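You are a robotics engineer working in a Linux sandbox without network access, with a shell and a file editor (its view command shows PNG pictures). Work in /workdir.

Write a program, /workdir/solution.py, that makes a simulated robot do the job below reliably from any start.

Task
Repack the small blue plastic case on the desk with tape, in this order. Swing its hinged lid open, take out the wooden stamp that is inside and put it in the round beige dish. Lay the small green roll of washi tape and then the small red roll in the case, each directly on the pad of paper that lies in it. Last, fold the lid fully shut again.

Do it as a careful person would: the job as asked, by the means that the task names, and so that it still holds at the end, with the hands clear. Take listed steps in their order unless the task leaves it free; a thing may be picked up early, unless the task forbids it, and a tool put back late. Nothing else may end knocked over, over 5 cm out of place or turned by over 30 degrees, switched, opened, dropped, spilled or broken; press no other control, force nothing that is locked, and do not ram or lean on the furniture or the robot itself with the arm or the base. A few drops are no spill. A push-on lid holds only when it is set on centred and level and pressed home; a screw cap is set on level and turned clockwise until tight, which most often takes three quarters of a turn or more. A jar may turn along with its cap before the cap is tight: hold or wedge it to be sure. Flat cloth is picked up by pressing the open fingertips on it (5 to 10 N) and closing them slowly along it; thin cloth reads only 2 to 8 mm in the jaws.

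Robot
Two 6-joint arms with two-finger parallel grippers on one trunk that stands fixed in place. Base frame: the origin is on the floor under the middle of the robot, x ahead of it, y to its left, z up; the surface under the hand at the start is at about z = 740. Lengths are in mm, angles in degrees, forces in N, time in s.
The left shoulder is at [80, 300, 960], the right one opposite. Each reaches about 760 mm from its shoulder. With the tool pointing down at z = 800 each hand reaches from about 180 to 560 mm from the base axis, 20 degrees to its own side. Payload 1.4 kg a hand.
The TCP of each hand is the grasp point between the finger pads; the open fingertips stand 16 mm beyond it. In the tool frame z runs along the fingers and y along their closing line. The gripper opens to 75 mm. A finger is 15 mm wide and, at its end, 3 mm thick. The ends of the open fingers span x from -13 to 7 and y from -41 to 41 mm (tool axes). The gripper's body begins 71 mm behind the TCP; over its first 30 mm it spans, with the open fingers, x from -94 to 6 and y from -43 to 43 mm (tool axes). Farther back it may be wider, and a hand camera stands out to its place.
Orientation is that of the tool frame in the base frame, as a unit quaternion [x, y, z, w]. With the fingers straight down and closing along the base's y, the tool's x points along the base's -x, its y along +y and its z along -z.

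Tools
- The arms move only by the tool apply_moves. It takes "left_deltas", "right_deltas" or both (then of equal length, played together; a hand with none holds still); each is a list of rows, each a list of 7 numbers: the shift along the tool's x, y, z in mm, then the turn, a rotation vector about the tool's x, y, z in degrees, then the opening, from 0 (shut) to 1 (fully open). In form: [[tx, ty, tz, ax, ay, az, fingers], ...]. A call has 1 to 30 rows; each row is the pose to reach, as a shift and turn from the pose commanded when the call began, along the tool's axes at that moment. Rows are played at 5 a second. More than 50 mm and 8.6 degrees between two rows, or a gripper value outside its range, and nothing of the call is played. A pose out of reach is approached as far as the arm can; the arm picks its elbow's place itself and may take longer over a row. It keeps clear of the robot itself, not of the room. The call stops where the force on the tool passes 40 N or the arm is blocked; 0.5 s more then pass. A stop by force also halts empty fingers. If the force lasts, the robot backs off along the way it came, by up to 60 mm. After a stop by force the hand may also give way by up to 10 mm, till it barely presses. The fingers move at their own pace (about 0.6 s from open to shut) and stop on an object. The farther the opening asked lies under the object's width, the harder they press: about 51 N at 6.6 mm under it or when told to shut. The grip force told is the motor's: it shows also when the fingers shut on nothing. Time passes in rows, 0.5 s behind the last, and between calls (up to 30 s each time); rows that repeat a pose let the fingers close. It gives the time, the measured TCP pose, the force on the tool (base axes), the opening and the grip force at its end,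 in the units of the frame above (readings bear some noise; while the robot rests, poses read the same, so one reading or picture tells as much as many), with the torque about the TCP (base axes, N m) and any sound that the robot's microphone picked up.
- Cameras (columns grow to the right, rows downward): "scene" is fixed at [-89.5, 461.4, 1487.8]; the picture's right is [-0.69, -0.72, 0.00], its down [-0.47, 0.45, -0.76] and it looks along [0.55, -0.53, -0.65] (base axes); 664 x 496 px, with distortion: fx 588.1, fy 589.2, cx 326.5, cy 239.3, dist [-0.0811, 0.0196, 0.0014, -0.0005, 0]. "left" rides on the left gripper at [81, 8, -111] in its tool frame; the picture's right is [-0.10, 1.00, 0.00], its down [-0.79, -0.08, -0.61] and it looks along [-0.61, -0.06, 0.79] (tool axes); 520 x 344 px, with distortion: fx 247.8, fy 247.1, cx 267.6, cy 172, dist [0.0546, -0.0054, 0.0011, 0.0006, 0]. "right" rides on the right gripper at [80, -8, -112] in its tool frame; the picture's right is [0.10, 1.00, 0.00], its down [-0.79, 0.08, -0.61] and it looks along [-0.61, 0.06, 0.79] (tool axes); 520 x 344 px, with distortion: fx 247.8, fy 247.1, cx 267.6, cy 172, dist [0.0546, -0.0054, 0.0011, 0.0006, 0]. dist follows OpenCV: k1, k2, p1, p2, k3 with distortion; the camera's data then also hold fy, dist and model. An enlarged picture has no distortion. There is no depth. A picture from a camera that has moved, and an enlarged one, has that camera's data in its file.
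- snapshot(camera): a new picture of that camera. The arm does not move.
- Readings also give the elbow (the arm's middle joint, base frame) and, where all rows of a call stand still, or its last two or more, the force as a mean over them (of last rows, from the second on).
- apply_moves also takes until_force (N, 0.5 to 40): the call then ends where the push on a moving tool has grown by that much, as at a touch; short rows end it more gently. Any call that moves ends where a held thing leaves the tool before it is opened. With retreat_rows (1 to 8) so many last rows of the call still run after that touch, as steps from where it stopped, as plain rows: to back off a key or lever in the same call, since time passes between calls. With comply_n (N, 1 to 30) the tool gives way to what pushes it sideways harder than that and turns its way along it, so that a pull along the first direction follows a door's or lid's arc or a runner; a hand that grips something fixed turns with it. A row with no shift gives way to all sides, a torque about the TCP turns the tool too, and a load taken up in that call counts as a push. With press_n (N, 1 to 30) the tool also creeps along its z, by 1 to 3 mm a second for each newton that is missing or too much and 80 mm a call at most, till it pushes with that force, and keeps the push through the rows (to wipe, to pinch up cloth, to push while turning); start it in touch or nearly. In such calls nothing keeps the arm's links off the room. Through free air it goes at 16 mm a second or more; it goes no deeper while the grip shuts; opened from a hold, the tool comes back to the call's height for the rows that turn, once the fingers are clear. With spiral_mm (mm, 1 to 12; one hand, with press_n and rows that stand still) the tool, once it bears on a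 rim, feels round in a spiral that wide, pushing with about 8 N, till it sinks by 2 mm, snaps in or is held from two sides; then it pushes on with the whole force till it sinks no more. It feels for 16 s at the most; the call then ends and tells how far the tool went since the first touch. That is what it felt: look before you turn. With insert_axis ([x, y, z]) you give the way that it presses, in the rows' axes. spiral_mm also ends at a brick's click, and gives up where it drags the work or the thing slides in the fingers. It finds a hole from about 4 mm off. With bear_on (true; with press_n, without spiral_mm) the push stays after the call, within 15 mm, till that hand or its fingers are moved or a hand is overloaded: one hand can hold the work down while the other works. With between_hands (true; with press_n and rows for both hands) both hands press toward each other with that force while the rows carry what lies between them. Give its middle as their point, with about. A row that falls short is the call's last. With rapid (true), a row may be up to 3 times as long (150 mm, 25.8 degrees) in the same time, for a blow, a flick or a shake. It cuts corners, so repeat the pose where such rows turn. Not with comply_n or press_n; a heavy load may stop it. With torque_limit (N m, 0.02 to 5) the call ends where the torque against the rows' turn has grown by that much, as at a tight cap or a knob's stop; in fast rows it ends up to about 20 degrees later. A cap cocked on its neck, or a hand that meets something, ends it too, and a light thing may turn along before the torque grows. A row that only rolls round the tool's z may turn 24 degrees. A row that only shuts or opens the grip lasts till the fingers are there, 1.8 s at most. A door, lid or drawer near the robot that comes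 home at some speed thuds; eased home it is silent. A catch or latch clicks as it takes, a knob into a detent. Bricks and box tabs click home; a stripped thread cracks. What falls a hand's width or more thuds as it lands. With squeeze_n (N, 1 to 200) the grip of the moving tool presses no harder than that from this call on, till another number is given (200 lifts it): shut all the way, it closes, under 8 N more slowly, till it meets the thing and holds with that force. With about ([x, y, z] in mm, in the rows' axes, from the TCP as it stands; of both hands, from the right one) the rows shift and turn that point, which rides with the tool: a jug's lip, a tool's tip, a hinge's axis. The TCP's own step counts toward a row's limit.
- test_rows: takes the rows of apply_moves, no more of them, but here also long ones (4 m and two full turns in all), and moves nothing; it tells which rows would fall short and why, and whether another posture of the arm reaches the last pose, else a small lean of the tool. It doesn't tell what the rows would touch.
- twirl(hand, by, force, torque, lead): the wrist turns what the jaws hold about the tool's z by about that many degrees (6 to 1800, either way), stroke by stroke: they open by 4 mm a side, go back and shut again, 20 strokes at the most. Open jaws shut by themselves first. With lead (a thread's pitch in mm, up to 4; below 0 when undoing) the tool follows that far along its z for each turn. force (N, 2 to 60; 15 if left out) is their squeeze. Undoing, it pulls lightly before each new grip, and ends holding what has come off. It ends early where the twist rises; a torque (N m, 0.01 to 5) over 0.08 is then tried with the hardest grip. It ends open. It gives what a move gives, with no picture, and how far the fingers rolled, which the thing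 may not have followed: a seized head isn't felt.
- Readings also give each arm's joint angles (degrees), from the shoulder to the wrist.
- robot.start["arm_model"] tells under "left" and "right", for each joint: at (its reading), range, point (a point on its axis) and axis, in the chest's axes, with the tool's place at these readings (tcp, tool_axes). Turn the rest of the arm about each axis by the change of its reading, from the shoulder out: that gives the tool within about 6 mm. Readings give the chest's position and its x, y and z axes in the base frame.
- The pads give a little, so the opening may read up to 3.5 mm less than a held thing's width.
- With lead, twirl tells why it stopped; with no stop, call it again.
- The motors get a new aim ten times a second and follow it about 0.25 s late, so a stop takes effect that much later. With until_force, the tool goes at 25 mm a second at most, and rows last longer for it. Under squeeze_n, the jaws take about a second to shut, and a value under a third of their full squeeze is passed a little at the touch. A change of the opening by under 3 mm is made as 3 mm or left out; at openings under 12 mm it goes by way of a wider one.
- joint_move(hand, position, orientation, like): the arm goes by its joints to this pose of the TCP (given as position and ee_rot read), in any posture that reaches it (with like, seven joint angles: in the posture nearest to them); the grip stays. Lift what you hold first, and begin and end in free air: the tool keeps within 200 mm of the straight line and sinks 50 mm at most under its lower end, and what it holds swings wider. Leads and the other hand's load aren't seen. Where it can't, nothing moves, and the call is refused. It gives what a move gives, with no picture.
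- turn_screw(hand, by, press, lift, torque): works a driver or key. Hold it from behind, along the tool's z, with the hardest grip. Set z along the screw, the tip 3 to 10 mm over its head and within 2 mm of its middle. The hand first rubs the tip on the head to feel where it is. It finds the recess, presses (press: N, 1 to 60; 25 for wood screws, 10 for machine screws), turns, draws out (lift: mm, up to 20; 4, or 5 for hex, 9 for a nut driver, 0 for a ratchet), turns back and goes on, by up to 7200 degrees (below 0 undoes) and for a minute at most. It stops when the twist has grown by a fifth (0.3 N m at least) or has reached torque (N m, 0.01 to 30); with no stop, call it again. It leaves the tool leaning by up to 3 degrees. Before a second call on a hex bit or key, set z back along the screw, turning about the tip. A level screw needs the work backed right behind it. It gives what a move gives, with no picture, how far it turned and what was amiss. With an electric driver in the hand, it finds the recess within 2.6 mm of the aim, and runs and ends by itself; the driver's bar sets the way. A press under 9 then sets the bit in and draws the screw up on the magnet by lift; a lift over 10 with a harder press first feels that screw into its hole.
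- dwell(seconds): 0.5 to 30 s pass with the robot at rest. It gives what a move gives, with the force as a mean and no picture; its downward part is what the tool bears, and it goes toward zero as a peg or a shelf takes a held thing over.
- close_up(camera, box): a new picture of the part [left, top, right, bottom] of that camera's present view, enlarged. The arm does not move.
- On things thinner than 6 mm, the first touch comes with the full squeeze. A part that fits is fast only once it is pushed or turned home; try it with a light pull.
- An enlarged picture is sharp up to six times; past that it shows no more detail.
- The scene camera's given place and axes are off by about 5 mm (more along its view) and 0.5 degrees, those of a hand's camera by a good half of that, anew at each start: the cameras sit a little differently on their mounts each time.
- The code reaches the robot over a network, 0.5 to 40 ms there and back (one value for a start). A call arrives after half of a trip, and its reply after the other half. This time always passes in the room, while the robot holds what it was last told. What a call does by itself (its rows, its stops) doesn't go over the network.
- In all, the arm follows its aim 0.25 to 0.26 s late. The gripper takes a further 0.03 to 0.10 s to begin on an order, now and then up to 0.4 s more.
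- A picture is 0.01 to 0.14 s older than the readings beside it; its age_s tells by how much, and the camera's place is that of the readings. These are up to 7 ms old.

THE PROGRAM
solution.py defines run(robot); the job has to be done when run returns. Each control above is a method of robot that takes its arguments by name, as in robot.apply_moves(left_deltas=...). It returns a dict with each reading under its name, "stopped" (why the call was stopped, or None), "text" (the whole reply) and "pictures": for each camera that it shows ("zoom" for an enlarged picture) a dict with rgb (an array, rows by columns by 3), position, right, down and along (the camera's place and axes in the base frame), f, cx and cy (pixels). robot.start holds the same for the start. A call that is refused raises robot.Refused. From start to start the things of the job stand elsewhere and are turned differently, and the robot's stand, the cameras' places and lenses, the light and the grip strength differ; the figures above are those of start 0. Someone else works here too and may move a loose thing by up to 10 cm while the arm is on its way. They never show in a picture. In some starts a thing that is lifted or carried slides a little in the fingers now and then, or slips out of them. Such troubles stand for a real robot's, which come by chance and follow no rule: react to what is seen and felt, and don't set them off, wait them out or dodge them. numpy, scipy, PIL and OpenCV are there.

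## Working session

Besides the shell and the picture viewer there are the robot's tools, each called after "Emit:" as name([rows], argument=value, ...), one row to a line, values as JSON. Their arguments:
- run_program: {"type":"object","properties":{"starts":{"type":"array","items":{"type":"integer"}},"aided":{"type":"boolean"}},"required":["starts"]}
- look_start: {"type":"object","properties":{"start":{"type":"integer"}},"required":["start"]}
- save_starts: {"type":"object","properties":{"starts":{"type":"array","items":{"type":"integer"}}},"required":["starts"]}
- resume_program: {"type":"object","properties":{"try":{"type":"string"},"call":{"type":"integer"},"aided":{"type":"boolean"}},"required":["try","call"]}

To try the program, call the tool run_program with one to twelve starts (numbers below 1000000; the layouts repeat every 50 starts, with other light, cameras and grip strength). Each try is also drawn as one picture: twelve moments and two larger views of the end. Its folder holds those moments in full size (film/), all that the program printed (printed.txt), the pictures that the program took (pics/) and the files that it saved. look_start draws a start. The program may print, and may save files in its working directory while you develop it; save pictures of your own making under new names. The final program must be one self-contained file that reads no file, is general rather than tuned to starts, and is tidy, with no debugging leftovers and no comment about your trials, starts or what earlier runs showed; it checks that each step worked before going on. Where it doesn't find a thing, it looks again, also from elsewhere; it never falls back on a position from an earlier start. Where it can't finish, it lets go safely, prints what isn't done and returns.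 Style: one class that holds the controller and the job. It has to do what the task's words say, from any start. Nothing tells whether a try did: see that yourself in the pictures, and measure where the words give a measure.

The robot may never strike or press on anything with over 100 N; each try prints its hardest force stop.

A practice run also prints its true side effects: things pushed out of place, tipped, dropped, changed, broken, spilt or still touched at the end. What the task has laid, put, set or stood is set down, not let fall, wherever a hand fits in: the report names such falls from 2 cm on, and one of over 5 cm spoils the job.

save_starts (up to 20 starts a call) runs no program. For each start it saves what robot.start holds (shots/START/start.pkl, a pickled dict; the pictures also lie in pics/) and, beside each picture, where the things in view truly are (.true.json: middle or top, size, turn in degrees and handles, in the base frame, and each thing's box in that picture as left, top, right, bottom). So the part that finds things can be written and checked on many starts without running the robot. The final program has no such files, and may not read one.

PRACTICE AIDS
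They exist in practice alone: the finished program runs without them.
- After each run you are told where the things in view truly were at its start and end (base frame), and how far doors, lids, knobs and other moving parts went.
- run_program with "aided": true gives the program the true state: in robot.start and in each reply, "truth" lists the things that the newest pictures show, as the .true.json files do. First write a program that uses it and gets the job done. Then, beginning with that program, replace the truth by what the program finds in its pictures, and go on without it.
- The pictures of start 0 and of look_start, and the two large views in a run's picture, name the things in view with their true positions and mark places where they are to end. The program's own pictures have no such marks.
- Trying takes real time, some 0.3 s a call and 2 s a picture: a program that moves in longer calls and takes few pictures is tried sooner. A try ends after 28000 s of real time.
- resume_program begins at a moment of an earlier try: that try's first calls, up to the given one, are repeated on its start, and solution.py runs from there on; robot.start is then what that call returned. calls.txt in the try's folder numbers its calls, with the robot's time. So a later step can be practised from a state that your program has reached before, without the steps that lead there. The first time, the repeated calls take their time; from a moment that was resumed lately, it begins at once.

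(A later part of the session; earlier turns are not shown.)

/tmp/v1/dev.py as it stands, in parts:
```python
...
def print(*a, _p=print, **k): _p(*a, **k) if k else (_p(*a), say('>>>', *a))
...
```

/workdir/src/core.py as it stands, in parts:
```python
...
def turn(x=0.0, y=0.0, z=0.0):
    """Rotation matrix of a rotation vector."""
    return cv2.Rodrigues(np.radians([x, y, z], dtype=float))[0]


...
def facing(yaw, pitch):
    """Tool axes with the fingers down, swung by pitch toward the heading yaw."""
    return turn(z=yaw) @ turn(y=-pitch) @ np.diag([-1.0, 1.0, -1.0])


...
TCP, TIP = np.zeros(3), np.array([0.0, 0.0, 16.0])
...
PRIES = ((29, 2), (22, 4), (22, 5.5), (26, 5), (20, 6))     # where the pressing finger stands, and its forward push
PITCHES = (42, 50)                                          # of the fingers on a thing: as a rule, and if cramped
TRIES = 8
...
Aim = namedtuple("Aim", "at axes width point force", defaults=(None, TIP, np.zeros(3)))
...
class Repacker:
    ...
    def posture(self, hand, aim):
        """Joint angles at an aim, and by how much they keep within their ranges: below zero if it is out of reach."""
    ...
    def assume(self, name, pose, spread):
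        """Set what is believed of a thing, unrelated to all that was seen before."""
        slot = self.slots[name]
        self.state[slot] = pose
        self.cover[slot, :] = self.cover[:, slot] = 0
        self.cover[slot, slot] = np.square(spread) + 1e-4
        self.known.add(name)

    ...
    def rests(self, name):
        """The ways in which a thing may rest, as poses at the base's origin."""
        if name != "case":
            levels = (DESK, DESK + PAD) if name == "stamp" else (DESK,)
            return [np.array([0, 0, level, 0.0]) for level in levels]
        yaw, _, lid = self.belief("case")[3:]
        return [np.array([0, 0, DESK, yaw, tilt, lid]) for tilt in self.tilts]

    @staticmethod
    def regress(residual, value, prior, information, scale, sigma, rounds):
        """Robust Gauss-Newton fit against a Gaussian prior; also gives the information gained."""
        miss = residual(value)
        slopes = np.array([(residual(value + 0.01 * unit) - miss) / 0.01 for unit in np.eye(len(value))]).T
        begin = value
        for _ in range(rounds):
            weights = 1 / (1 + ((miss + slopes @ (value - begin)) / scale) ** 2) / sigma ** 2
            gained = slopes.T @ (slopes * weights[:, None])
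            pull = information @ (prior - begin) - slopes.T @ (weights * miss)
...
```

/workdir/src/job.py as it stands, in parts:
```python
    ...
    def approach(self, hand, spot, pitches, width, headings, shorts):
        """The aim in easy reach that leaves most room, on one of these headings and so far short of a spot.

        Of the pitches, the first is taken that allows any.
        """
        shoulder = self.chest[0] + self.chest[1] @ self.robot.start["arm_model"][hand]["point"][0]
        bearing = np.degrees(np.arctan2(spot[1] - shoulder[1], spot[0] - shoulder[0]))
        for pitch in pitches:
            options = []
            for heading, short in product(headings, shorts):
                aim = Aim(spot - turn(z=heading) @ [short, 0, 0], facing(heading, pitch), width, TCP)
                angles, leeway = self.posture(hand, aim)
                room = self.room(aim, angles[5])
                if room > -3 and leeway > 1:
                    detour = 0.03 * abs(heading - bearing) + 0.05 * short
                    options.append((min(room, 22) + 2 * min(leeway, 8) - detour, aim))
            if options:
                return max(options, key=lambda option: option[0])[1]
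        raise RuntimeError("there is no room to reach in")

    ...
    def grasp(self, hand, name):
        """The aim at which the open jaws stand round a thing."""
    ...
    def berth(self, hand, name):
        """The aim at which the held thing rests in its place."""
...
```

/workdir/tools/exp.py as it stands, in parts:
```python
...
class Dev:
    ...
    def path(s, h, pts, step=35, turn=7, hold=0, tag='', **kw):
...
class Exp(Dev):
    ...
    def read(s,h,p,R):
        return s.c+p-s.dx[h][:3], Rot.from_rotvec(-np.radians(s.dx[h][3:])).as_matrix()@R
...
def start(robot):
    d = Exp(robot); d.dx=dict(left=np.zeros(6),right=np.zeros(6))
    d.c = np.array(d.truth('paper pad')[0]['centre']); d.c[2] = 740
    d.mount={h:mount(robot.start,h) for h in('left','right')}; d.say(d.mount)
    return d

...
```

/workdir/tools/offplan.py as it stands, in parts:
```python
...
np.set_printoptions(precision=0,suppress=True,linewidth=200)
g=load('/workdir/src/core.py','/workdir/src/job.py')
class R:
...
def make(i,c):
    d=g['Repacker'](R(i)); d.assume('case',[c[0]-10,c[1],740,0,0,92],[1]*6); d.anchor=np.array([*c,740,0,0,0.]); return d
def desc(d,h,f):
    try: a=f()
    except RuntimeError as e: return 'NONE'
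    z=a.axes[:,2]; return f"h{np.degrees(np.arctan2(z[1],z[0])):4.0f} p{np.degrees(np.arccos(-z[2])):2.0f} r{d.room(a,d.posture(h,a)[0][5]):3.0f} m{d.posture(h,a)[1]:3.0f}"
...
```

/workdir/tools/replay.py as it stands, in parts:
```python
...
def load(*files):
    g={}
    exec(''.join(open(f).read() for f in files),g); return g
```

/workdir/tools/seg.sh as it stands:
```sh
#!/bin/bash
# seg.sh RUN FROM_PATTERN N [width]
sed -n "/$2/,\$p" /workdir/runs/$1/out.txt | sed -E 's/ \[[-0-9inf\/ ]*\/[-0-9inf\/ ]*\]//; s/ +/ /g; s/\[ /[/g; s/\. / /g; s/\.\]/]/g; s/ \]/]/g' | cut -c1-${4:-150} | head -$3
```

Emit:
run_program(starts=[72,73,74,75,76,77,78,79], aided=true)

```text
start 72: the program ran to its end; ended at 329 s after 161 calls; force stops 0; side effects: none; picture: runs/048_start72/film.png
truly, at the start (base frame, mm): autumn leaves project case lid middle [459.0, 20.0, 798.0], turned to -0.0 degrees (shut 0.0, open 170.0); rubber stamp middle [460.0, 20.0, 771.0], turned -180.0 degrees; sorting dish middle [443.0, 200.0, 758.0], turned 11.0 degrees; washi tape middle [375.0, -256.0, 747.0], turned 16.0 degrees; paper pad middle [460.0, 20.0, 750.0], turned -90.0 degrees; washi tape middle [496.0, -120.0, 747.0], turned -47.0 degrees; class card middle [400.0, -380.0, 741.0], turned -180.0 degrees; sequin packet middle [536.0, 435.0, 875.0], turned 179.0 degrees; sequin packet middle [532.0, 437.0, 846.0], turned 180.0 degrees; sequin packet middle [536.0, 436.0, 817.0], turned 178.0 degrees; basket middle [535.0, 440.0, 802.0], turned -90.0 degrees; sequin packet middle [531.0, 443.0, 788.0], turned -179.0 degrees; sequin packet middle [532.0, 439.0, 759.0], turned -178.0 degrees; stapler arm middle [635.0, 289.0, 781.0], turned to -0.0 degrees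 (shut 0.0, open 9.0); stapler middle [635.0, 290.0, 756.0], turned -100.0 degrees; coloured pencil middle [648.0, 164.0, 910.0], turned -176.0 degrees
truly, at the end (base frame, mm): autumn leaves project case lid middle [451.0, 23.0, 798.0], turned to -0.0 degrees (shut 0.0, open 170.0); rubber stamp middle [442.0, 200.0, 760.0], turned 170.0 degrees; sorting dish middle [445.0, 200.0, 758.0], turned 11.0 degrees; washi tape middle [437.0, 45.0, 763.0], turned 24.0 degrees; paper pad middle [462.0, 23.0, 750.0], turned -92.0 degrees; washi tape middle [473.0, 0.0, 763.0], turned -78.0 degrees; sequin packet middle [536.0, 435.0, 875.0], turned 179.0 degrees; sequin packet middle [532.0, 437.0, 846.0], turned 180.0 degrees; class card middle [400.0, -380.0, 741.0], turned -180.0 degrees; basket middle [535.0, 440.0, 802.0], turned -90.0 degrees; coloured pencil middle [648.0, 164.0, 910.0], turned -176.0 degrees; stapler arm middle [635.0, 289.0, 781.0], turned to -0.0 degrees (shut 0.0, open 9.0); gel pen middle [655.0, -159.0, 979.0], turned -31.0 degrees; coloured pencil middle [646.0, 148.0, 910.0], turned -117.0 degrees; gel pen middle [670.0, -268.0, 1006.0], turned 180.0 degrees; gel pen middle [667.0, -190.0, 1006.0], turned -177.0 degrees
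truly, parts that move: autumn leaves project case lid turns from 0 (shut) to 170 (open) degrees: -0 at the start, -0 to 106.9 on the way, -0 at the end; stapler arm turns from 0 (shut) to 9 (open) degrees: -0 at the start, -0 to -0 on the way, -0 at the end
Trying to lay the red roll in the case: the red roll is no longer where it was
The case is repacked and shut.

start 73: the program ran to its end; ended at 320 s after 156 calls; force stops 0; side effects: none; picture: runs/048_start73/film.png
truly, at the start (base frame, mm): autumn leaves project case lid middle [409.0, 20.0, 798.0], turned to -0.0 degrees (shut 0.0, open 170.0); rubber stamp middle [410.0, 20.0, 771.0], turned -180.0 degrees; sorting dish middle [344.0, 201.0, 758.0], turned 106.0 degrees; washi tape middle [428.0, -149.0, 747.0], turned -63.0 degrees; paper pad middle [410.0, 20.0, 750.0], turned -90.0 degrees; washi tape middle [413.0, -232.0, 747.0], turned -152.0 degrees; sequin packet middle [486.0, 435.0, 875.0], turned 179.0 degrees; sequin packet middle [482.0, 437.0, 846.0], turned 180.0 degrees; class card middle [350.0, -380.0, 741.0], turned -180.0 degrees; sequin packet middle [486.0, 436.0, 817.0], turned 178.0 degrees; basket middle [485.0, 440.0, 802.0], turned -90.0 degrees; sequin packet middle [481.0, 443.0, 788.0], turned -179.0 degrees; sequin packet middle [481.0, 439.0, 759.0], turned -178.0 degrees; stapler arm middle [585.0, 289.0, 781.0], turned to -0.0 degrees (shut 0.0, open 9.0); stapler middle [585.0, 290.0, 756.0], turned -100.0 degrees; coloured pencil middle [598.0, 164.0, 910.0], turned -176.0 degrees
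truly, at the end (base frame, mm): autumn leaves project case lid middle [407.0, 18.0, 798.0], turned to -0.0 degrees (shut 0.0, open 170.0); rubber stamp middle [344.0, 201.0, 760.0], turned 129.0 degrees; sorting dish middle [347.0, 199.0, 758.0], turned 107.0 degrees; washi tape middle [395.0, 41.0, 763.0], turned -63.0 degrees; paper pad middle [418.0, 18.0, 750.0], turned -93.0 degrees; washi tape middle [431.0, -7.0, 763.0], turned -172.0 degrees; sequin packet middle [486.0, 435.0, 875.0], turned 179.0 degrees; class card middle [350.0, -380.0, 741.0], turned -180.0 degrees; basket middle [485.0, 440.0, 802.0], turned -90.0 degrees; coloured pencil middle [598.0, 164.0, 910.0], turned -176.0 degrees; stapler arm middle [585.0, 289.0, 781.0], turned to -0.0 degrees (shut 0.0, open 9.0); coloured pencil middle [596.0, 148.0, 910.0], turned -117.0 degrees; coloured pencil middle [612.0, 170.0, 910.0], turned 124.0 degrees; pen cup middle [610.0, 155.0, 890.0], turned 180.0 degrees; stapler middle [585.0, 290.0, 756.0], turned -100.0 degrees; gel pen middle [605.0, -159.0, 979.0], turned -31.0 degrees
truly, parts that move: autumn leaves project case lid turns from 0 (shut) to 170 (open) degrees: -0 at the start, -0 to 106.7 on the way, -0 at the end; stapler arm turns from 0 (shut) to 9 (open) degrees: -0 at the start, -0 to -0 on the way, -0 at the end
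The case is repacked and shut.

start 74: the program ran to its end; ended at 324 s after 156 calls; force stops 0; side effects: none; picture: runs/048_start74/film.png
truly, at the start (base frame, mm): autumn leaves project case lid middle [509.0, 20.0, 798.0], turned to -0.0 degrees (shut 0.0, open 170.0); rubber stamp middle [510.0, 20.0, 771.0], turned -180.0 degrees; sorting dish middle [422.0, 351.0, 758.0], turned 169.0 degrees; washi tape middle [438.0, -132.0, 747.0], turned 81.0 degrees; paper pad middle [510.0, 20.0, 750.0], turned -90.0 degrees; washi tape middle [515.0, -234.0, 747.0], turned -27.0 degrees; class card middle [450.0, -380.0, 741.0], turned -180.0 degrees; sequin packet middle [586.0, 435.0, 875.0], turned 179.0 degrees; sequin packet middle [582.0, 437.0, 846.0], turned 180.0 degrees; sequin packet middle [586.0, 436.0, 817.0], turned 178.0 degrees; sequin packet middle [581.0, 443.0, 788.0], turned -179.0 degrees; basket middle [585.0, 440.0, 802.0], turned -90.0 degrees; sequin packet middle [582.0, 439.0, 759.0], turned -178.0 degrees; stapler arm middle [685.0, 289.0, 781.0], turned to -0.0 degrees (shut 0.0, open 9.0); stapler middle [685.0, 290.0, 756.0], turned -100.0 degrees; project case middle [510.0, 20.0, 768.0], turned -90.0 degrees
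truly, at the end (base frame, mm): autumn leaves project case lid middle [486.0, 19.0, 798.0], turned to -0.0 degrees (shut 0.0, open 170.0); rubber stamp middle [422.0, 354.0, 760.0], turned -169.0 degrees; sorting dish middle [424.0, 353.0, 758.0], turned 170.0 degrees; washi tape middle [471.0, 41.0, 763.0], turned 84.0 degrees; paper pad middle [498.0, 18.0, 750.0], turned -91.0 degrees; washi tape middle [506.0, -3.0, 763.0], turned -40.0 degrees; sequin packet middle [586.0, 435.0, 875.0], turned 179.0 degrees; sequin packet middle [582.0, 437.0, 846.0], turned 180.0 degrees; class card middle [450.0, -380.0, 741.0], turned -180.0 degrees; sequin packet middle [586.0, 436.0, 817.0], turned 178.0 degrees; basket middle [585.0, 440.0, 802.0], turned -90.0 degrees; coloured pencil middle [698.0, 164.0, 910.0], turned -176.0 degrees; stapler arm middle [685.0, 289.0, 781.0], turned to -0.0 degrees (shut 0.0, open 9.0); coloured pencil middle [696.0, 148.0, 910.0], turned -117.0 degrees; gel pen middle [705.0, -159.0, 979.0], turned -31.0 degrees; coloured pencil middle [712.0, 170.0, 910.0], turned 124.0 degrees
truly, parts that move: autumn leaves project case lid turns from 0 (shut) to 170 (open) degrees: -0 at the start, -0 to 106.7 on the way, -0 at the end; stapler arm turns from 0 (shut) to 9 (open) degrees: -0 at the start, -0 to -0 on the way, -0 at the end
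The case is repacked and shut.

start 75: the program ran to its end; ended at 328 s after 165 calls; force stops 0; side effects: none; picture: runs/048_start75/film.png
truly, at the start (base frame, mm): autumn leaves project case lid middle [459.0, 20.0, 798.0], turned to -0.0 degrees (shut 0.0, open 170.0); rubber stamp middle [460.0, 20.0, 771.0], turned -180.0 degrees; sorting dish middle [424.0, 233.0, 758.0], turned -99.0 degrees; washi tape middle [396.0, -175.0, 747.0], turned 17.0 degrees; paper pad middle [460.0, 20.0, 750.0], turned -90.0 degrees; washi tape middle [556.0, -230.0, 747.0], turned 137.0 degrees; class card middle [400.0, -380.0, 741.0], turned -180.0 degrees; sequin packet middle [536.0, 435.0, 875.0], turned 179.0 degrees; sequin packet middle [532.0, 437.0, 846.0], turned 180.0 degrees; sequin packet middle [536.0, 436.0, 817.0], turned 178.0 degrees; basket middle [535.0, 440.0, 802.0], turned -90.0 degrees; sequin packet middle [531.0, 443.0, 788.0], turned -179.0 degrees; sequin packet middle [532.0, 439.0, 759.0], turned -178.0 degrees; stapler arm middle [635.0, 289.0, 781.0], turned to -0.0 degrees (shut 0.0, open 9.0); stapler middle [635.0, 290.0, 756.0], turned -100.0 degrees; coloured pencil middle [648.0, 164.0, 910.0], turned -176.0 degrees
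truly, at the end (base frame, mm): autumn leaves project case lid middle [451.0, 22.0, 798.0], turned to -0.0 degrees (shut 0.0, open 170.0); rubber stamp middle [432.0, 234.0, 760.0], turned 171.0 degrees; sorting dish middle [427.0, 233.0, 758.0], turned -99.0 degrees; washi tape middle [439.0, 42.0, 763.0], turned 12.0 degrees; paper pad middle [462.0, 23.0, 750.0], turned -92.0 degrees; washi tape middle [475.0, -1.0, 763.0], turned 114.0 degrees; sequin packet middle [536.0, 435.0, 875.0], turned 179.0 degrees; sequin packet middle [532.0, 437.0, 846.0], turned 180.0 degrees; class card middle [400.0, -380.0, 741.0], turned -180.0 degrees; sequin packet middle [536.0, 436.0, 817.0], turned 178.0 degrees; basket middle [535.0, 440.0, 802.0], turned -90.0 degrees; sequin packet middle [531.0, 443.0, 788.0], turned -179.0 degrees; sequin packet middle [532.0, 439.0, 759.0], turned -178.0 degrees; gel pen middle [655.0, -159.0, 979.0], turned -31.0 degrees; stapler arm middle [635.0, 289.0, 781.0], turned to -0.0 degrees (shut 0.0, open 9.0); gel pen middle [670.0, -268.0, 1006.0], turned 180.0 degrees
truly, parts that move: autumn leaves project case lid turns from 0 (shut) to 170 (open) degrees: -0 at the start, -0 to 106.6 on the way, -0 at the end; stapler arm turns from 0 (shut) to 9 (open) degrees: -0 at the start, -0 to -0 on the way, -0 at the end
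The case is repacked and shut.

start 76: the program ran to its end; ended at 339 s after 167 calls; force stops 0; side effects: none; picture: runs/048_start76/film.png
truly, at the start (base frame, mm): autumn leaves project case lid middle [459.0, -30.0, 798.0], turned to -0.0 degrees (shut 0.0, open 170.0); rubber stamp middle [460.0, -30.0, 771.0], turned -180.0 degrees; sorting dish middle [368.0, 204.0, 758.0], turned -87.0 degrees; washi tape middle [491.0, -215.0, 747.0], turned 29.0 degrees; paper pad middle [460.0, -30.0, 750.0], turned -90.0 degrees; washi tape middle [528.0, -305.0, 747.0], turned -160.0 degrees; sequin packet middle [536.0, 385.0, 875.0], turned 179.0 degrees; sequin packet middle [532.0, 387.0, 846.0], turned 180.0 degrees; sequin packet middle [536.0, 386.0, 817.0], turned 178.0 degrees; sequin packet middle [531.0, 393.0, 788.0], turned -179.0 degrees; basket middle [535.0, 390.0, 802.0], turned -90.0 degrees; class card middle [400.0, -430.0, 741.0], turned -180.0 degrees; sequin packet middle [532.0, 389.0, 759.0], turned -178.0 degrees; stapler arm middle [635.0, 239.0, 781.0], turned to -0.0 degrees (shut 0.0, open 9.0); stapler middle [635.0, 240.0, 756.0], turned -100.0 degrees; gel pen middle [655.0, -209.0, 979.0], turned -31.0 degrees
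truly, at the end (base frame, mm): autumn leaves project case lid middle [453.0, -31.0, 798.0], turned to -0.0 degrees (shut 0.0, open 170.0); rubber stamp middle [367.0, 208.0, 760.0], turned 162.0 degrees; sorting dish middle [372.0, 205.0, 758.0], turned -87.0 degrees; washi tape middle [439.0, -10.0, 763.0], turned 41.0 degrees; paper pad middle [465.0, -31.0, 750.0], turned -88.0 degrees; washi tape middle [478.0, -53.0, 763.0], turned -168.0 degrees; sequin packet middle [536.0, 385.0, 875.0], turned 179.0 degrees; class card middle [400.0, -430.0, 741.0], turned -180.0 degrees; basket middle [535.0, 390.0, 802.0], turned -90.0 degrees; gel pen middle [655.0, -209.0, 979.0], turned -31.0 degrees; coloured pencil middle [648.0, 114.0, 910.0], turned -176.0 degrees; stapler arm middle [635.0, 239.0, 781.0], turned to -0.0 degrees (shut 0.0, open 9.0); gel pen middle [670.0, -318.0, 1006.0], turned 180.0 degrees; gel pen middle [667.0, -240.0, 1006.0], turned -177.0 degrees; coloured pencil middle [646.0, 98.0, 910.0], turned -117.0 degrees; gel pen middle [670.0, -350.0, 1006.0], turned 180.0 degrees
truly, parts that move: autumn leaves project case lid turns from 0 (shut) to 170 (open) degrees: -0 at the start, -0 to 107.1 on the way, -0 at the end; stapler arm turns from 0 (shut) to 9 (open) degrees: -0 at the start, -0 to -0 on the way, -0 at the end
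The case is repacked and shut.

start 77: the program ran to its end; ended at 342 s after 169 calls; force stops 0; side effects: none; picture: runs/048_start77/film.png
truly, at the start (base frame, mm): autumn leaves project case lid middle [509.0, 70.0, 798.0], turned to -0.0 degrees (shut 0.0, open 170.0); rubber stamp middle [510.0, 70.0, 771.0], turned -180.0 degrees; sorting dish middle [454.0, 287.0, 758.0], turned -12.0 degrees; washi tape middle [446.0, -75.0, 747.0], turned 29.0 degrees; paper pad middle [510.0, 70.0, 750.0], turned -90.0 degrees; washi tape middle [494.0, -169.0, 747.0], turned -140.0 degrees; class card middle [450.0, -330.0, 741.0], turned -180.0 degrees; sequin packet middle [586.0, 485.0, 875.0], turned 179.0 degrees; sequin packet middle [582.0, 487.0, 846.0], turned 180.0 degrees; sequin packet middle [586.0, 486.0, 817.0], turned 178.0 degrees; basket middle [585.0, 490.0, 802.0], turned -90.0 degrees; sequin packet middle [581.0, 493.0, 788.0], turned -179.0 degrees; project case middle [510.0, 70.0, 768.0], turned -90.0 degrees; sequin packet middle [582.0, 489.0, 759.0], turned -178.0 degrees; stapler arm middle [685.0, 339.0, 781.0], turned to -0.0 degrees (shut 0.0, open 9.0); coloured pencil middle [698.0, 214.0, 910.0], turned -176.0 degrees
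truly, at the end (base frame, mm): autumn leaves project case lid middle [488.0, 72.0, 798.0], turned to -0.0 degrees (shut 0.0, open 170.0); rubber stamp middle [455.0, 287.0, 760.0], turned 179.0 degrees; sorting dish middle [456.0, 287.0, 758.0], turned -12.0 degrees; washi tape middle [475.0, 94.0, 763.0], turned 7.0 degrees; paper pad middle [500.0, 75.0, 750.0], turned -91.0 degrees; washi tape middle [511.0, 47.0, 763.0], turned -169.0 degrees; sequin packet middle [586.0, 485.0, 875.0], turned 179.0 degrees; sequin packet middle [582.0, 487.0, 846.0], turned 180.0 degrees; class card middle [450.0, -330.0, 741.0], turned -180.0 degrees; sequin packet middle [586.0, 486.0, 817.0], turned 178.0 degrees; basket middle [585.0, 490.0, 802.0], turned -90.0 degrees; coloured pencil middle [698.0, 214.0, 910.0], turned -176.0 degrees; stapler arm middle [685.0, 339.0, 781.0], turned to -0.0 degrees (shut 0.0, open 9.0); coloured pencil middle [696.0, 198.0, 910.0], turned -117.0 degrees; coloured pencil middle [712.0, 220.0, 910.0], turned 124.0 degrees; gel pen middle [705.0, -109.0, 979.0], turned -31.0 degrees
truly, parts that move: autumn leaves project case lid turns from 0 (shut) to 170 (open) degrees: -0 at the start, -0 to 105.9 on the way, -0 at the end; stapler arm turns from 0 (shut) to 9 (open) degrees: -0 at the start, -0 to -0 on the way, -0 at the end
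Trying to lay the red roll in the case: the red roll is no longer where it was
The case is repacked and shut.

start 78: the program ran to its end; ended at 340 s after 164 calls; force stops 0; side effects: none; picture: runs/048_start78/film.png
truly, at the start (base frame, mm): autumn leaves project case lid middle [459.0, 70.0, 798.0], turned to -0.0 degrees (shut 0.0, open 170.0); rubber stamp middle [460.0, 70.0, 771.0], turned -180.0 degrees; sorting dish middle [376.0, 291.0, 758.0], turned 14.0 degrees; washi tape middle [506.0, -93.0, 747.0], turned -68.0 degrees; paper pad middle [460.0, 70.0, 750.0], turned -90.0 degrees; washi tape middle [531.0, -295.0, 747.0], turned -155.0 degrees; class card middle [400.0, -330.0, 741.0], turned -180.0 degrees; sequin packet middle [536.0, 485.0, 875.0], turned 179.0 degrees; sequin packet middle [532.0, 487.0, 846.0], turned 180.0 degrees; sequin packet middle [536.0, 486.0, 817.0], turned 178.0 degrees; basket middle [535.0, 490.0, 802.0], turned -90.0 degrees; sequin packet middle [531.0, 493.0, 788.0], turned -179.0 degrees; stapler arm middle [635.0, 339.0, 781.0], turned to -0.0 degrees (shut 0.0, open 9.0); sequin packet middle [532.0, 489.0, 759.0], turned -178.0 degrees; coloured pencil middle [648.0, 214.0, 910.0], turned -176.0 degrees; project case middle [460.0, 70.0, 768.0], turned -90.0 degrees
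truly, at the end (base frame, mm): autumn leaves project case lid middle [452.0, 72.0, 798.0], turned to -0.0 degrees (shut 0.0, open 170.0); rubber stamp middle [384.0, 290.0, 760.0], turned -178.0 degrees; sorting dish middle [380.0, 291.0, 758.0], turned 14.0 degrees; washi tape middle [437.0, 93.0, 763.0], turned -63.0 degrees; paper pad middle [463.0, 72.0, 750.0], turned -90.0 degrees; washi tape middle [477.0, 50.0, 763.0], turned -167.0 degrees; sequin packet middle [536.0, 485.0, 875.0], turned 179.0 degrees; class card middle [400.0, -330.0, 741.0], turned -180.0 degrees; sequin packet middle [532.0, 487.0, 846.0], turned 180.0 degrees; sequin packet middle [536.0, 486.0, 817.0], turned 178.0 degrees; basket middle [535.0, 490.0, 802.0], turned -90.0 degrees; sequin packet middle [531.0, 493.0, 788.0], turned -179.0 degrees; sequin packet middle [532.0, 489.0, 759.0], turned -178.0 degrees; gel pen middle [656.0, -109.0, 979.0], turned -32.0 degrees; gel pen middle [671.0, -218.0, 1006.0], turned -180.0 degrees; gel pen middle [667.0, -140.0, 1006.0], turned -177.0 degrees
truly, parts that move: autumn leaves project case lid turns from 0 (shut) to 170 (open) degrees: -0 at the start, -0 to 106 on the way, -0 at the end; stapler arm turns from 0 (shut) to 9 (open) degrees: -0 at the start, -0 to -0 on the way, -0 at the end
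Trying to lay the red roll in the case: the red roll is no longer where it was
The case is repacked and shut.

start 79: the program ran to its end; ended at 324 s after 156 calls; force stops 0; side effects: none; picture: runs/048_start79/film.png
truly, at the start (base frame, mm): autumn leaves project case lid middle [459.0, 20.0, 798.0], turned to -0.0 degrees (shut 0.0, open 170.0); rubber stamp middle [460.0, 20.0, 771.0], turned -180.0 degrees; sorting dish middle [475.0, 209.0, 758.0], turned 96.0 degrees; washi tape middle [346.0, -229.0, 747.0], turned 132.0 degrees; paper pad middle [460.0, 20.0, 750.0], turned -90.0 degrees; washi tape middle [524.0, -220.0, 747.0], turned 32.0 degrees; class card middle [400.0, -380.0, 741.0], turned -180.0 degrees; sequin packet middle [536.0, 435.0, 875.0], turned 179.0 degrees; sequin packet middle [532.0, 437.0, 846.0], turned 180.0 degrees; sequin packet middle [536.0, 436.0, 817.0], turned 178.0 degrees; basket middle [535.0, 440.0, 802.0], turned -90.0 degrees; sequin packet middle [531.0, 443.0, 788.0], turned -179.0 degrees; sequin packet middle [532.0, 439.0, 759.0], turned -178.0 degrees; stapler arm middle [635.0, 289.0, 781.0], turned to -0.0 degrees (shut 0.0, open 9.0); stapler middle [635.0, 290.0, 756.0], turned -100.0 degrees; coloured pencil middle [648.0, 164.0, 910.0], turned -176.0 degrees
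truly, at the end (base frame, mm): autumn leaves project case lid middle [451.0, 21.0, 798.0], turned to -0.0 degrees (shut 0.0, open 170.0); rubber stamp middle [474.0, 210.0, 760.0], turned 169.0 degrees; sorting dish middle [478.0, 209.0, 758.0], turned 95.0 degrees; washi tape middle [435.0, 43.0, 763.0], turned 115.0 degrees; paper pad middle [463.0, 20.0, 750.0], turned -92.0 degrees; washi tape middle [476.0, -4.0, 763.0], turned 10.0 degrees; sequin packet middle [536.0, 435.0, 875.0], turned 179.0 degrees; sequin packet middle [532.0, 437.0, 846.0], turned 180.0 degrees; class card middle [400.0, -380.0, 741.0], turned -180.0 degrees; sequin packet middle [536.0, 436.0, 817.0], turned 178.0 degrees; basket middle [535.0, 440.0, 802.0], turned -90.0 degrees; stapler arm middle [635.0, 289.0, 781.0], turned to -0.0 degrees (shut 0.0, open 9.0); coloured pencil middle [648.0, 164.0, 910.0], turned -176.0 degrees; gel pen middle [655.0, -159.0, 979.0], turned -31.0 degrees; coloured pencil middle [646.0, 148.0, 910.0], turned -117.0 degrees; gel pen middle [667.0, -190.0, 1006.0], turned -177.0 degrees
truly, parts that move: autumn leaves project case lid turns from 0 (shut) to 170 (open) degrees: -0 at the start, -0 to 106.5 on the way, -0 at the end; stapler arm turns from 0 (shut) to 9 (open) degrees: -0 at the start, -0 to -0 on the way, -0 at the end
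The case is repacked and shut.
```

```bash
cd /workdir; tools/seg.sh 048_start78 "== stow right red" 36 160; python - <<'EOF'
import pickle
L=pickle.load(open('/workdir/runs/048_start78/log.pkl','rb'))
last={}
for i,(n,k,r) in enumerate(L):
    for t in r.get('truth',[]):
        if any(w in t['name'] for w in ('gel','shelf','riser','tray','rack','stand','notebook')):
            key=(t['name'],round(t['centre'][1]/15)); v=(tuple(t['centre']),t['yaw'])
            if last.get(key)!=v: print(i,t['name'],v)
            last[key]=v
EOF
```

```text
== stow right red
== pick right red
== sight right red
 #118 239.2 r tcp [498.9 -290.9 834] err [-2 -0 -1] defl 5 F [-2.8, 0.3, 1.1] w 74.8 0.0
#119 see r red ok 0.93>0.96 [532.4 -313.2 740 -0] d [1.4 -18.2 -0] yaw -155.0 tilt 0
 #120 242.1 r tcp [509.1 -312.6 790.6] err [-1.5 0.6 -1] defl 6 F [0.0, 1.2, 2.0] w 74.8 0.0
#121 see r red ok 0.91>0.88 [591.6 -313.2 740 -0] d [0.6 -20.2 -0] yaw -155.0 tilt 0
>>> Trying to lay the red roll in the case: the red roll is no longer where it was
== back_off
 #122 243.7 l tcp [398 321.3 924.4] err [0.6 0.1 0.3] defl 2 F [-1.0, -0.3, 0.2] w 74.6 0.1
 #123 245.6 r tcp [506.8 -312.2 839.3] err [-1 0.4 -0.7] defl 8 F [0.4, 0.4, -2.0] w 74.8 0.0
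== stow right red
== pick right red
== sight right red
 #124 247.9 r tcp [511 -314.1 834.5] err [-0.6 -0.9 -0.5] defl 6 F [2.3, -0.4, 0.2] w 74.8 0.1
#125 see r red ok 0.92>0.93 [591.5 -313 740 -0] d [0.5 -20 -0] yaw -155.0 tilt 0
 #126 250.8 r tcp [568 -313.3 791.2] err [-1.8 -0.3 -0.4] defl 7 F [-0.1, -0.9, 1.1] w 74.8 0.0
#127 see r red ok 0.92>0.93 [591.7 -312.6 740 0] d [0.7 -19.6 -0] yaw -155.0 tilt 0
 #128 252.5 r tcp [575.3 -311.8 782.6] err [-3.4 0.9 -2.3] defl 4 F [-3.4, -0.4, 1.9] w 70.2 0.0
#129 see r red ok 0.92>0.93 [590.8 -312.2 740 0] d [-0.2 -19.2 -0] yaw -155.0 tilt 0
 #130 254.3 r tcp [585.2 -311.7 770.1] err [-0.6 0.5 0.1] defl 4 F [-1.9, -0.3, 1.3] w 70.2 0.1
 #131 255.7 r tcp [588.1 -311.7 761.5] err [2.3 0.6 3.6] defl 7 F [-1.7, 0.1, 2.1] w 70.2 0.0
 #132 258.8 r tcp [588.5 -311 759.8] err [2.7 1.2 1.9] defl 5 F [1.2, -0.4, 2.2] w 44.0 16.2
 #134 266.4 r tcp [476.2 38.8 842.7] err [0.2 -0.7 0.6] defl 4 F [-3.5, -4.4, -0.3] w 44.0 16.5
#135 see r case ok 0.63>0.15 [463.8 58.2 740.1 -1.7 0 90.9] dpiv [10.7 -16 0.1] dtab [12.2 -16.1 0.1] lid 90.4
== put right
 #136 269.6 r tcp [484.5 36.8 796.6] err [-1.6 -1.1 0.7] defl 9 F [-0.1, 0.8, 2.4] w 44.0 16.4
 #137 271.9 r tcp [483.3 37 776.5] err [-2.8 -0.9 0.5] defl 15 F [-2.7, -2.1, 4.0] w 44.0 16.1
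 #138 273.3 r tcp [483.6 36.7 776.4] err [-2.5 -1.1 0.4] defl 15 F [-2.7, -2.9, 3.3] w 55.9 0.0
 #139 274.8 r tcp [481.4 37.2 799.9] err [-1.5 -1.4 -4.8] defl 13 F [-0.1, -1.1, -2.5] w 55.9 0.0
 #140 276.2 r tcp [472 40.8 852.7] err [-1 0.2 -3.1] defl 11 F [3.7, 2.7, -2.3] w 55.9 0.0
 #141 279.9 r tcp [404.3 33.3 890.8] err [-0.2 -0.1 0.1] defl 3 F [-4.0, -3.0, -0.7] w 74.8 0.0
#142 see r case ok 0.96>0.97 [463.7 58 740.1 -1.7 0 91] dpiv [10.6 -16.1 0.1] dtab [12.1 -16.2 0.1] lid 90.4
#142 in_case red ok [485 35.4 756.1 0] off berth [-3.1 -1.9] d [8 -14.6 0.1] yaw -167.0 tilt 0
 #143 285.6 r tcp [396.6 -210.3 925.6] err [-0.8 -0.8 -0.1] defl 2 F [3.3, 0.7, 0.0] w 74.8 0.1
== shut_lid
13 gel pen ((666.0, -286.0, 1006.0), -177.0)
13 gel pen ((670.0, -250.0, 1006.0), 180.0)
13 gel pen ((670.0, -218.0, 1006.0), 180.0)
21 gel pen ((655.0, -109.0, 979.0), -31.0)
34 gel pen ((667.0, -140.0, 1006.0), -177.0)
63 gel pen ((671.0, -105.0, 1006.0), -180.0)
64 gel pen ((655.0, -109.0, 979.0), -31.0)
64 gel pen ((671.0, -105.0, 1006.0), -180.0)
65 gel pen ((655.0, -109.0, 979.0), -31.0)
65 gel pen ((671.0, -105.0, 1006.0), -180.0)
66 gel pen ((655.0, -109.0, 979.0), -31.0)
66 gel pen ((671.0, -105.0, 1006.0), -180.0)
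67 gel pen ((655.0, -109.0, 979.0), -31.0)
67 gel pen ((671.0, -105.0, 1006.0), -180.0)
68 gel pen ((655.0, -109.0, 979.0), -31.0)
98 gel pen ((671.0, -105.0, 1006.0), -180.0)
98 gel pen ((698.0, -77.0, 963.0), 75.0)
99 gel pen ((655.0, -109.0, 979.0), -31.0)
99 gel pen ((671.0, -105.0, 1006.0), -180.0)
100 gel pen ((655.0, -109.0, 979.0), -31.0)
126 gel pen ((743.0, -254.0, 978.0), 168.0)
127 gel pen ((670.0, -250.0, 1006.0), 180.0)
127 gel pen ((743.0, -254.0, 978.0), 168.0)
128 gel pen ((670.0, -250.0, 1006.0), 180.0)
128 gel pen ((743.0, -254.0, 978.0), 168.0)
129 gel pen ((670.0, -250.0, 1006.0), 180.0)
129 gel pen ((743.0, -254.0, 978.0), 168.0)
130 gel pen ((670.0, -250.0, 1006.0), 180.0)
143 gel pen ((656.0, -109.0, 979.0), -32.0)
143 gel pen ((671.0, -218.0, 1006.0), -180.0)
145 gel pen ((671.0, -250.0, 1006.0), -180.0)
150 gel pen ((666.0, -287.0, 1006.0), -177.0)
150 gel pen ((671.0, -105.0, 1006.0), -180.0)
151 gel pen ((656.0, -109.0, 979.0), -32.0)
151 gel pen ((671.0, -105.0, 1006.0), -180.0)
152 gel pen ((656.0, -109.0, 979.0), -32.0)
156 gel pen ((671.0, -105.0, 1006.0), -180.0)
157 gel pen ((656.0, -109.0, 979.0), -32.0)
157 gel pen ((671.0, -105.0, 1006.0), -180.0)
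158 gel pen ((656.0, -109.0, 979.0), -32.0)
158 gel pen ((671.0, -105.0, 1006.0), -180.0)
159 gel pen ((656.0, -109.0, 979.0), -32.0)
```

View /workdir/runs/048_start78/film.png

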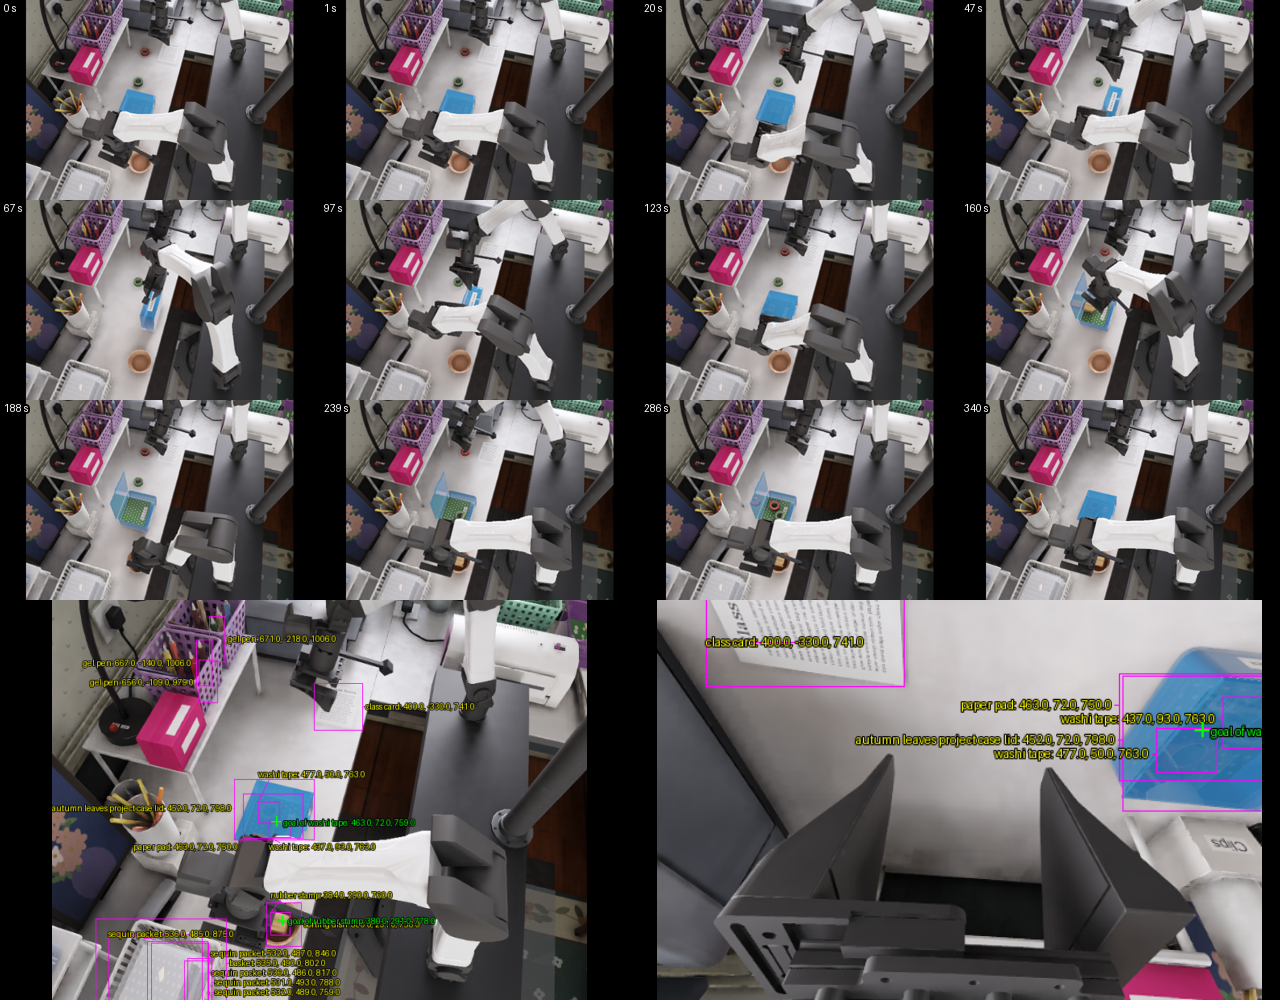

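```bash
cd /workdir && cat tools/offplan.py; python - <<'EOF'
p='src/job.py'; s=open(p).read()
a=s.index("        Of the pitches, the first is taken"); b=s.index("    @staticmethod\n    def above")
s=s[:a]+'''        The later pitches count only while the earlier ones leave little room.
        """
        shoulder = self.chest[0] + self.chest[1] @ self.robot.start["arm_model"][hand]["point"][0]
        bearing = np.degrees(np.arctan2(spot[1] - shoulder[1], spot[0] - shoulder[0]))
        options = []
        for pitch in pitches:
            for heading, short in product(headings, shorts):
                aim = Aim(spot - turn(z=heading) @ [short, 0, 0], facing(heading, pitch), width, TCP)
                angles, leeway = self.posture(hand, aim)
                room = self.room(aim, angles[5])
                if room > -3 and leeway > 1:
                    detour = 0.03 * abs(heading - bearing) + 0.05 * short
                    options.append((min(room, 22) + 2 * min(leeway, 8) - detour, room, aim))
            if any(room > 9 for _, room, _ in options):
                break
        if not options:
            raise RuntimeError("there is no room to reach in")
        return max(options, key=lambda option: option[0])[2]

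'''+s[b:]
open(p,'w').write(s)
p='src/core.py'; s=open(p).read()
s=s.replace("PITCHES = (42, 50)                                          #","PITCHES = (42, 46, 50)                                      #")
open(p,'w').write(s)
EOF
```

```text
import sys,pickle; sys.path.insert(0,'/workdir/tools')
from replay import load
import numpy as np
np.set_printoptions(precision=0,suppress=True,linewidth=200)
g=load('/workdir/src/core.py','/workdir/src/job.py')
class R:
    class Refused(Exception): pass
    def __init__(s,i): s.start=pickle.load(open(f'/workdir/shots/{i}/start.pkl','rb'))
def make(i,c):
    d=g['Repacker'](R(i)); d.assume('case',[c[0]-10,c[1],740,0,0,92],[1]*6); d.anchor=np.array([*c,740,0,0,0.]); return d
def desc(d,h,f):
    try: a=f()
    except RuntimeError as e: return 'NONE'
    z=a.axes[:,2]; return f"h{np.degrees(np.arctan2(z[1],z[0])):4.0f} p{np.degrees(np.arccos(-z[2])):2.0f} r{d.room(a,d.posture(h,a)[0][5]):3.0f} m{d.posture(h,a)[1]:3.0f}"
if __name__=='__main__':
  for i,c,dish,rolls in pickle.load(open('/workdir/tools/layouts.pkl','rb')):
    d=make(i,c)
    out=[]
    d.assume('dish',[c[0]+dish[0][0],c[1]+dish[0][1],740,0],[1]*4)
    d.assume('stamp',[c[0]-10+41,c[1],756,0],[1]*4)
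    out.append(desc(d,'left',lambda:d.grasp('left','stamp')))
    a=d.grasp('left','stamp'); d.held=g['Held'](0,0,a.axes.T@(d.belief('stamp')[:3]-a.at),0,a)
    out.append(desc(d,'left',lambda:d.berth('left','stamp')))
    for r,n in zip(rolls,('green','red')):
        d.assume(n,[c[0]+r[0],c[1]+r[1],740,0],[1]*4)
        out.append(desc(d,'right',lambda:d.grasp('right',n)))
        d.held=g['Held'](0,0,g['facing'](0,42).T@[5,0,-18.],0,a)
        out.append(desc(d,'right',lambda:d.berth('right',n)))
    print(i,c,' | '.join(out))
```

```bash
cd /workdir && sed -i 's/,0,a)$/,0,a,9)/' tools/offplan.py && timeout 500 python tools/offplan.py
```

```text
0 [410, 20] h   0 p42 r 12 m 61 | h -10 p42 r 32 m 21 | h  40 p42 r 33 m 23 | h  20 p42 r  8 m 63 | h   0 p42 r 20 m 56 | h -10 p42 r 13 m 53
1 [460, 20] h   0 p42 r 12 m 63 | h -10 p42 r 25 m 32 | h  10 p42 r 43 m 22 | h  20 p42 r  8 m 70 | h  10 p42 r 46 m 60 | h -10 p42 r 13 m 56
2 [410, 20] h   0 p42 r 12 m 61 | h -20 p42 r 41 m 38 | h  60 p42 r 24 m 21 | h  20 p42 r  8 m 63 | h  70 p42 r 25 m 55 | h -10 p42 r 13 m 53
3 [460, 20] h   0 p42 r 12 m 63 | h -20 p42 r 47 m 28 | h  10 p42 r 63 m 28 | h  20 p42 r  8 m 70 | h  20 p42 r 53 m 51 | h -10 p42 r 13 m 56
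4 [510, -30] h   0 p42 r 12 m 47 | h -20 p42 r 43 m 63 | h   0 p42 r 96 m 42 | h  20 p42 r  8 m 73 | h -10 p42 r 62 m 71 | h -10 p42 r 13 m 60
5 [460, 70] h   0 p42 r 12 m 66 | h -10 p42 r 25 m 19 | h  60 p42 r 27 m 51 | h  20 p42 r  8 m 68 | h  30 p42 r 23 m 20 | h -10 p42 r 13 m 54
6 [510, -30] h   0 p42 r 12 m 48 | h -20 p42 r 42 m 49 | h  10 p42 r 29 m 67 | h  20 p42 r  8 m 73 | h  10 p42 r 63 m 27 | h -10 p42 r 13 m 60
7 [460, -30] h   0 p42 r 12 m 61 | h   0 p42 r 23 m 16 | h   0 p42 r 76 m 29 | h  20 p42 r  8 m 61 | h   0 p42 r 30 m 66 | h -10 p42 r 13 m 58
8 [460, -30] h   0 p42 r 12 m 61 | h -20 p42 r 29 m 35 | h  10 p42 r 76 m 30 | h  20 p42 r  8 m 61 | h -10 p42 r 58 m 59 | h -10 p42 r 13 m 58
9 [460, 70] h   0 p42 r 12 m 66 | h   0 p42 r 48 m 24 | h  20 p42 r 26 m 64 | h  20 p42 r  8 m 68 | h  30 p42 r 45 m 40 | h -10 p42 r 13 m 54
10 [460, 20] h   0 p42 r 12 m 63 | h -20 p42 r 57 m 34 | h  20 p42 r 29 m 50 | h  20 p42 r  8 m 70 | h   0 p42 r 83 m 51 | h -10 p42 r 13 m 56
11 [460, 20] h   0 p42 r 12 m 63 | h -10 p42 r 56 m 37 | h  10 p42 r 73 m 29 | h  20 p42 r  8 m 70 | h   0 p42 r 28 m 67 | h -10 p42 r 13 m 56
12 [460, 70] h   0 p42 r 12 m 66 | h   0 p42 r 38 m 52 | h  20 p42 r 96 m 39 | h  20 p42 r  8 m 68 | h   0 p42 r 70 m 55 | h -10 p42 r 13 m 54
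13 [460, 20] h   0 p42 r 12 m 63 | h -20 p42 r 53 m 39 | h  20 p42 r 69 m 32 | h  20 p42 r  8 m 70 | h -10 p42 r 76 m 49 | h -10 p42 r 13 m 56
14 [460, 20] h   0 p42 r 12 m 63 | h -10 p42 r 49 m 43 | h  40 p42 r 22 m 17 | h  20 p42 r  8 m 70 | h  10 p42 r 64 m 57 | h -10 p42 r 13 m 56
15 [410, 20] h   0 p42 r 12 m 61 | h -10 p42 r 53 m 31 | h  70 p42 r 37 m 20 | h  20 p42 r  8 m 63 | h  20 p42 r 75 m 35 | h -10 p42 r 13 m 53
16 [460, -30] h   0 p42 r 12 m 61 | h -20 p42 r 44 m 49 | h  10 p42 r 65 m 28 | h  20 p42 r  8 m 61 | h   0 p42 r101 m 35 | h -10 p42 r 13 m 58
17 [460, -30] h   0 p42 r 12 m 61 | h -20 p42 r 47 m 39 | h  70 p42 r 28 m 52 | h  20 p42 r  8 m 61 | h -10 p42 r 40 m 63 | h -10 p42 r 13 m 58
18 [460, 70] h   0 p42 r 12 m 66 | h   0 p42 r 43 m 45 | h  80 p42 r 24 m 54 | h  20 p42 r  8 m 68 | h  10 p42 r 26 m 72 | h -10 p42 r 13 m 54
19 [510, 20] h   0 p42 r 12 m 61 | h -10 p42 r 55 m 46 | h  20 p42 r 72 m 45 | h  20 p42 r  8 m 69 | h   0 p42 r 24 m 63 | h -10 p42 r 13 m 55
20 [510, 20] h   0 p42 r 12 m 61 | h -20 p42 r 59 m 34 | h  60 p42 r 30 m 53 | h  20 p42 r  8 m 69 | h   0 p42 r 21 m 66 | h -10 p42 r 13 m 55
21 [460, -30] h   0 p42 r 12 m 61 | h -10 p42 r 24 m 39 | h   0 p42 r 66 m 26 | h  20 p42 r  8 m 61 | h  60 p46 r 12 m 53 | h -10 p42 r 13 m 58
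22 [460, 20] h   0 p42 r 12 m 63 | h -10 p42 r 55 m 38 | h  10 p42 r 28 m 18 | h  20 p42 r  8 m 70 | h  60 p42 r 22 m 60 | h -10 p42 r 13 m 56
23 [410, 20] h   0 p42 r 12 m 61 | h -50 p42 r 38 m 21 | h  20 p42 r 36 m 38 | h  20 p42 r  8 m 63 | h  10 p42 r 66 m 28 | h -10 p42 r 13 m 53
24 [510, 20] h   0 p42 r 12 m 61 | h  10 p42 r 51 m 30 | h  40 p42 r 28 m 43 | h  20 p42 r  8 m 69 | h  10 p42 r115 m 54 | h -10 p42 r 13 m 55
25 [460, 20] h   0 p42 r 12 m 63 | h -10 p42 r 37 m 31 | h  20 p42 r 52 m 28 | h  20 p42 r  8 m 70 | h  10 p42 r 25 m 66 | h -10 p42 r 13 m 56
26 [460, -30] h   0 p42 r 12 m 61 | h -20 p42 r 25 m 20 | h  10 p42 r 43 m 49 | h  20 p42 r  8 m 61 | h   0 p42 r 64 m 56 | h -10 p42 r 13 m 58
27 [510, 70] h   0 p42 r 12 m 68 | h   0 p42 r 38 m 37 | h  50 p42 r 26 m 53 | h  20 p42 r  8 m 55 | h  20 p42 r103 m 52 | h -10 p42 r 13 m 38
28 [460, 70] h   0 p42 r 12 m 66 | h   0 p42 r 33 m 18 | h  20 p42 r 25 m 63 | h  20 p42 r  8 m 68 | h   0 p42 r 61 m 57 | h -10 p42 r 13 m 54
29 [460, 20] h   0 p42 r 12 m 63 | h -10 p42 r 52 m 45 | h  40 p42 r 22 m 17 | h  20 p42 r  8 m 70 | h  10 p42 r 57 m 57 | h -10 p42 r 13 m 56
```

```bash
cd /workdir && cat > /tmp/t4.py <<'EOF'
import sys; sys.path.insert(0,'/workdir/tools')
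from offplan import *
for i,c in ((1,[460,20]),(0,[410,20]),(27,[510,70]),(4,[510,-30])):
    d=make(i,c)
    for p in (42,46,50):
        a=g['Aim'](0,g['facing'](0,p)); d.held=g['Held'](0,0,g['facing'](0,p).T@[5,0,-18.],0,a,9)
        print(c,p,[desc(d,'right',lambda:d.berth('right',n)) for n in ('green','red')])
d=make(1,[460,20])
for dx in (100,120,130,140,150,160,170):
    out=[]
    for dy in (-130,-200,-300,-380,-450):
        d.assume('red',[460+dx,20+dy,740,0],[1]*4); out.append(desc(d,'right',lambda:d.grasp('right','red')))
    print(dx,' | '.join(out))
EOF
python /tmp/t4.py
```

```text
[460, 20] 42 ['h  20 p42 r  8 m 70', 'h -10 p42 r 13 m 56']
[460, 20] 46 ['h  10 p46 r  8 m 61', 'h -10 p46 r 13 m 52']
[460, 20] 50 ['h  10 p50 r  8 m 58', 'h -10 p50 r 13 m 49']
[410, 20] 42 ['h  20 p42 r  8 m 63', 'h -10 p42 r 13 m 53']
[410, 20] 46 ['h  10 p46 r  8 m 58', 'h -10 p46 r 13 m 50']
[410, 20] 50 ['h  10 p50 r  8 m 55', 'h -10 p50 r 13 m 46']
[510, 70] 42 ['h  20 p42 r  8 m 55', 'h -10 p42 r 13 m 38']
[510, 70] 46 ['h  10 p46 r  8 m 55', 'h -10 p46 r 13 m 43']
[510, 70] 50 ['h  10 p50 r  8 m 59', 'h -10 p50 r 13 m 48']
[510, -30] 42 ['h  20 p42 r  8 m 73', 'h -10 p42 r 13 m 60']
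[510, -30] 46 ['h  10 p46 r  8 m 67', 'h -10 p46 r 13 m 57']
[510, -30] 50 ['h  10 p50 r  8 m 65', 'h -10 p50 r 13 m 54']
100 h  20 p46 r  1 m 71 | h   0 p42 r 32 m 71 | h   0 p42 r 32 m 66 | h   0 p42 r 32 m 67 | h -30 p50 r 13 m 64
120 h   0 p42 r  5 m 66 | h   0 p42 r 12 m 70 | h   0 p42 r 12 m 72 | h   0 p42 r 12 m 72 | h -10 p50 r  7 m 64
130 h   0 p46 r  6 m 65 | h   0 p50 r 15 m 67 | h   0 p50 r 15 m 63 | h   0 p50 r 15 m 64 | h   0 p46 r  7 m 69
140 h   0 p50 r  5 m 64 | h   0 p50 r  5 m 68 | h   0 p50 r  5 m 65 | h   0 p50 r  5 m 66 | h   0 p50 r  5 m 68
150 NONE | NONE | NONE | NONE | NONE
160 NONE | NONE | NONE | NONE | NONE
170 NONE | NONE | NONE | NONE | NONE
```

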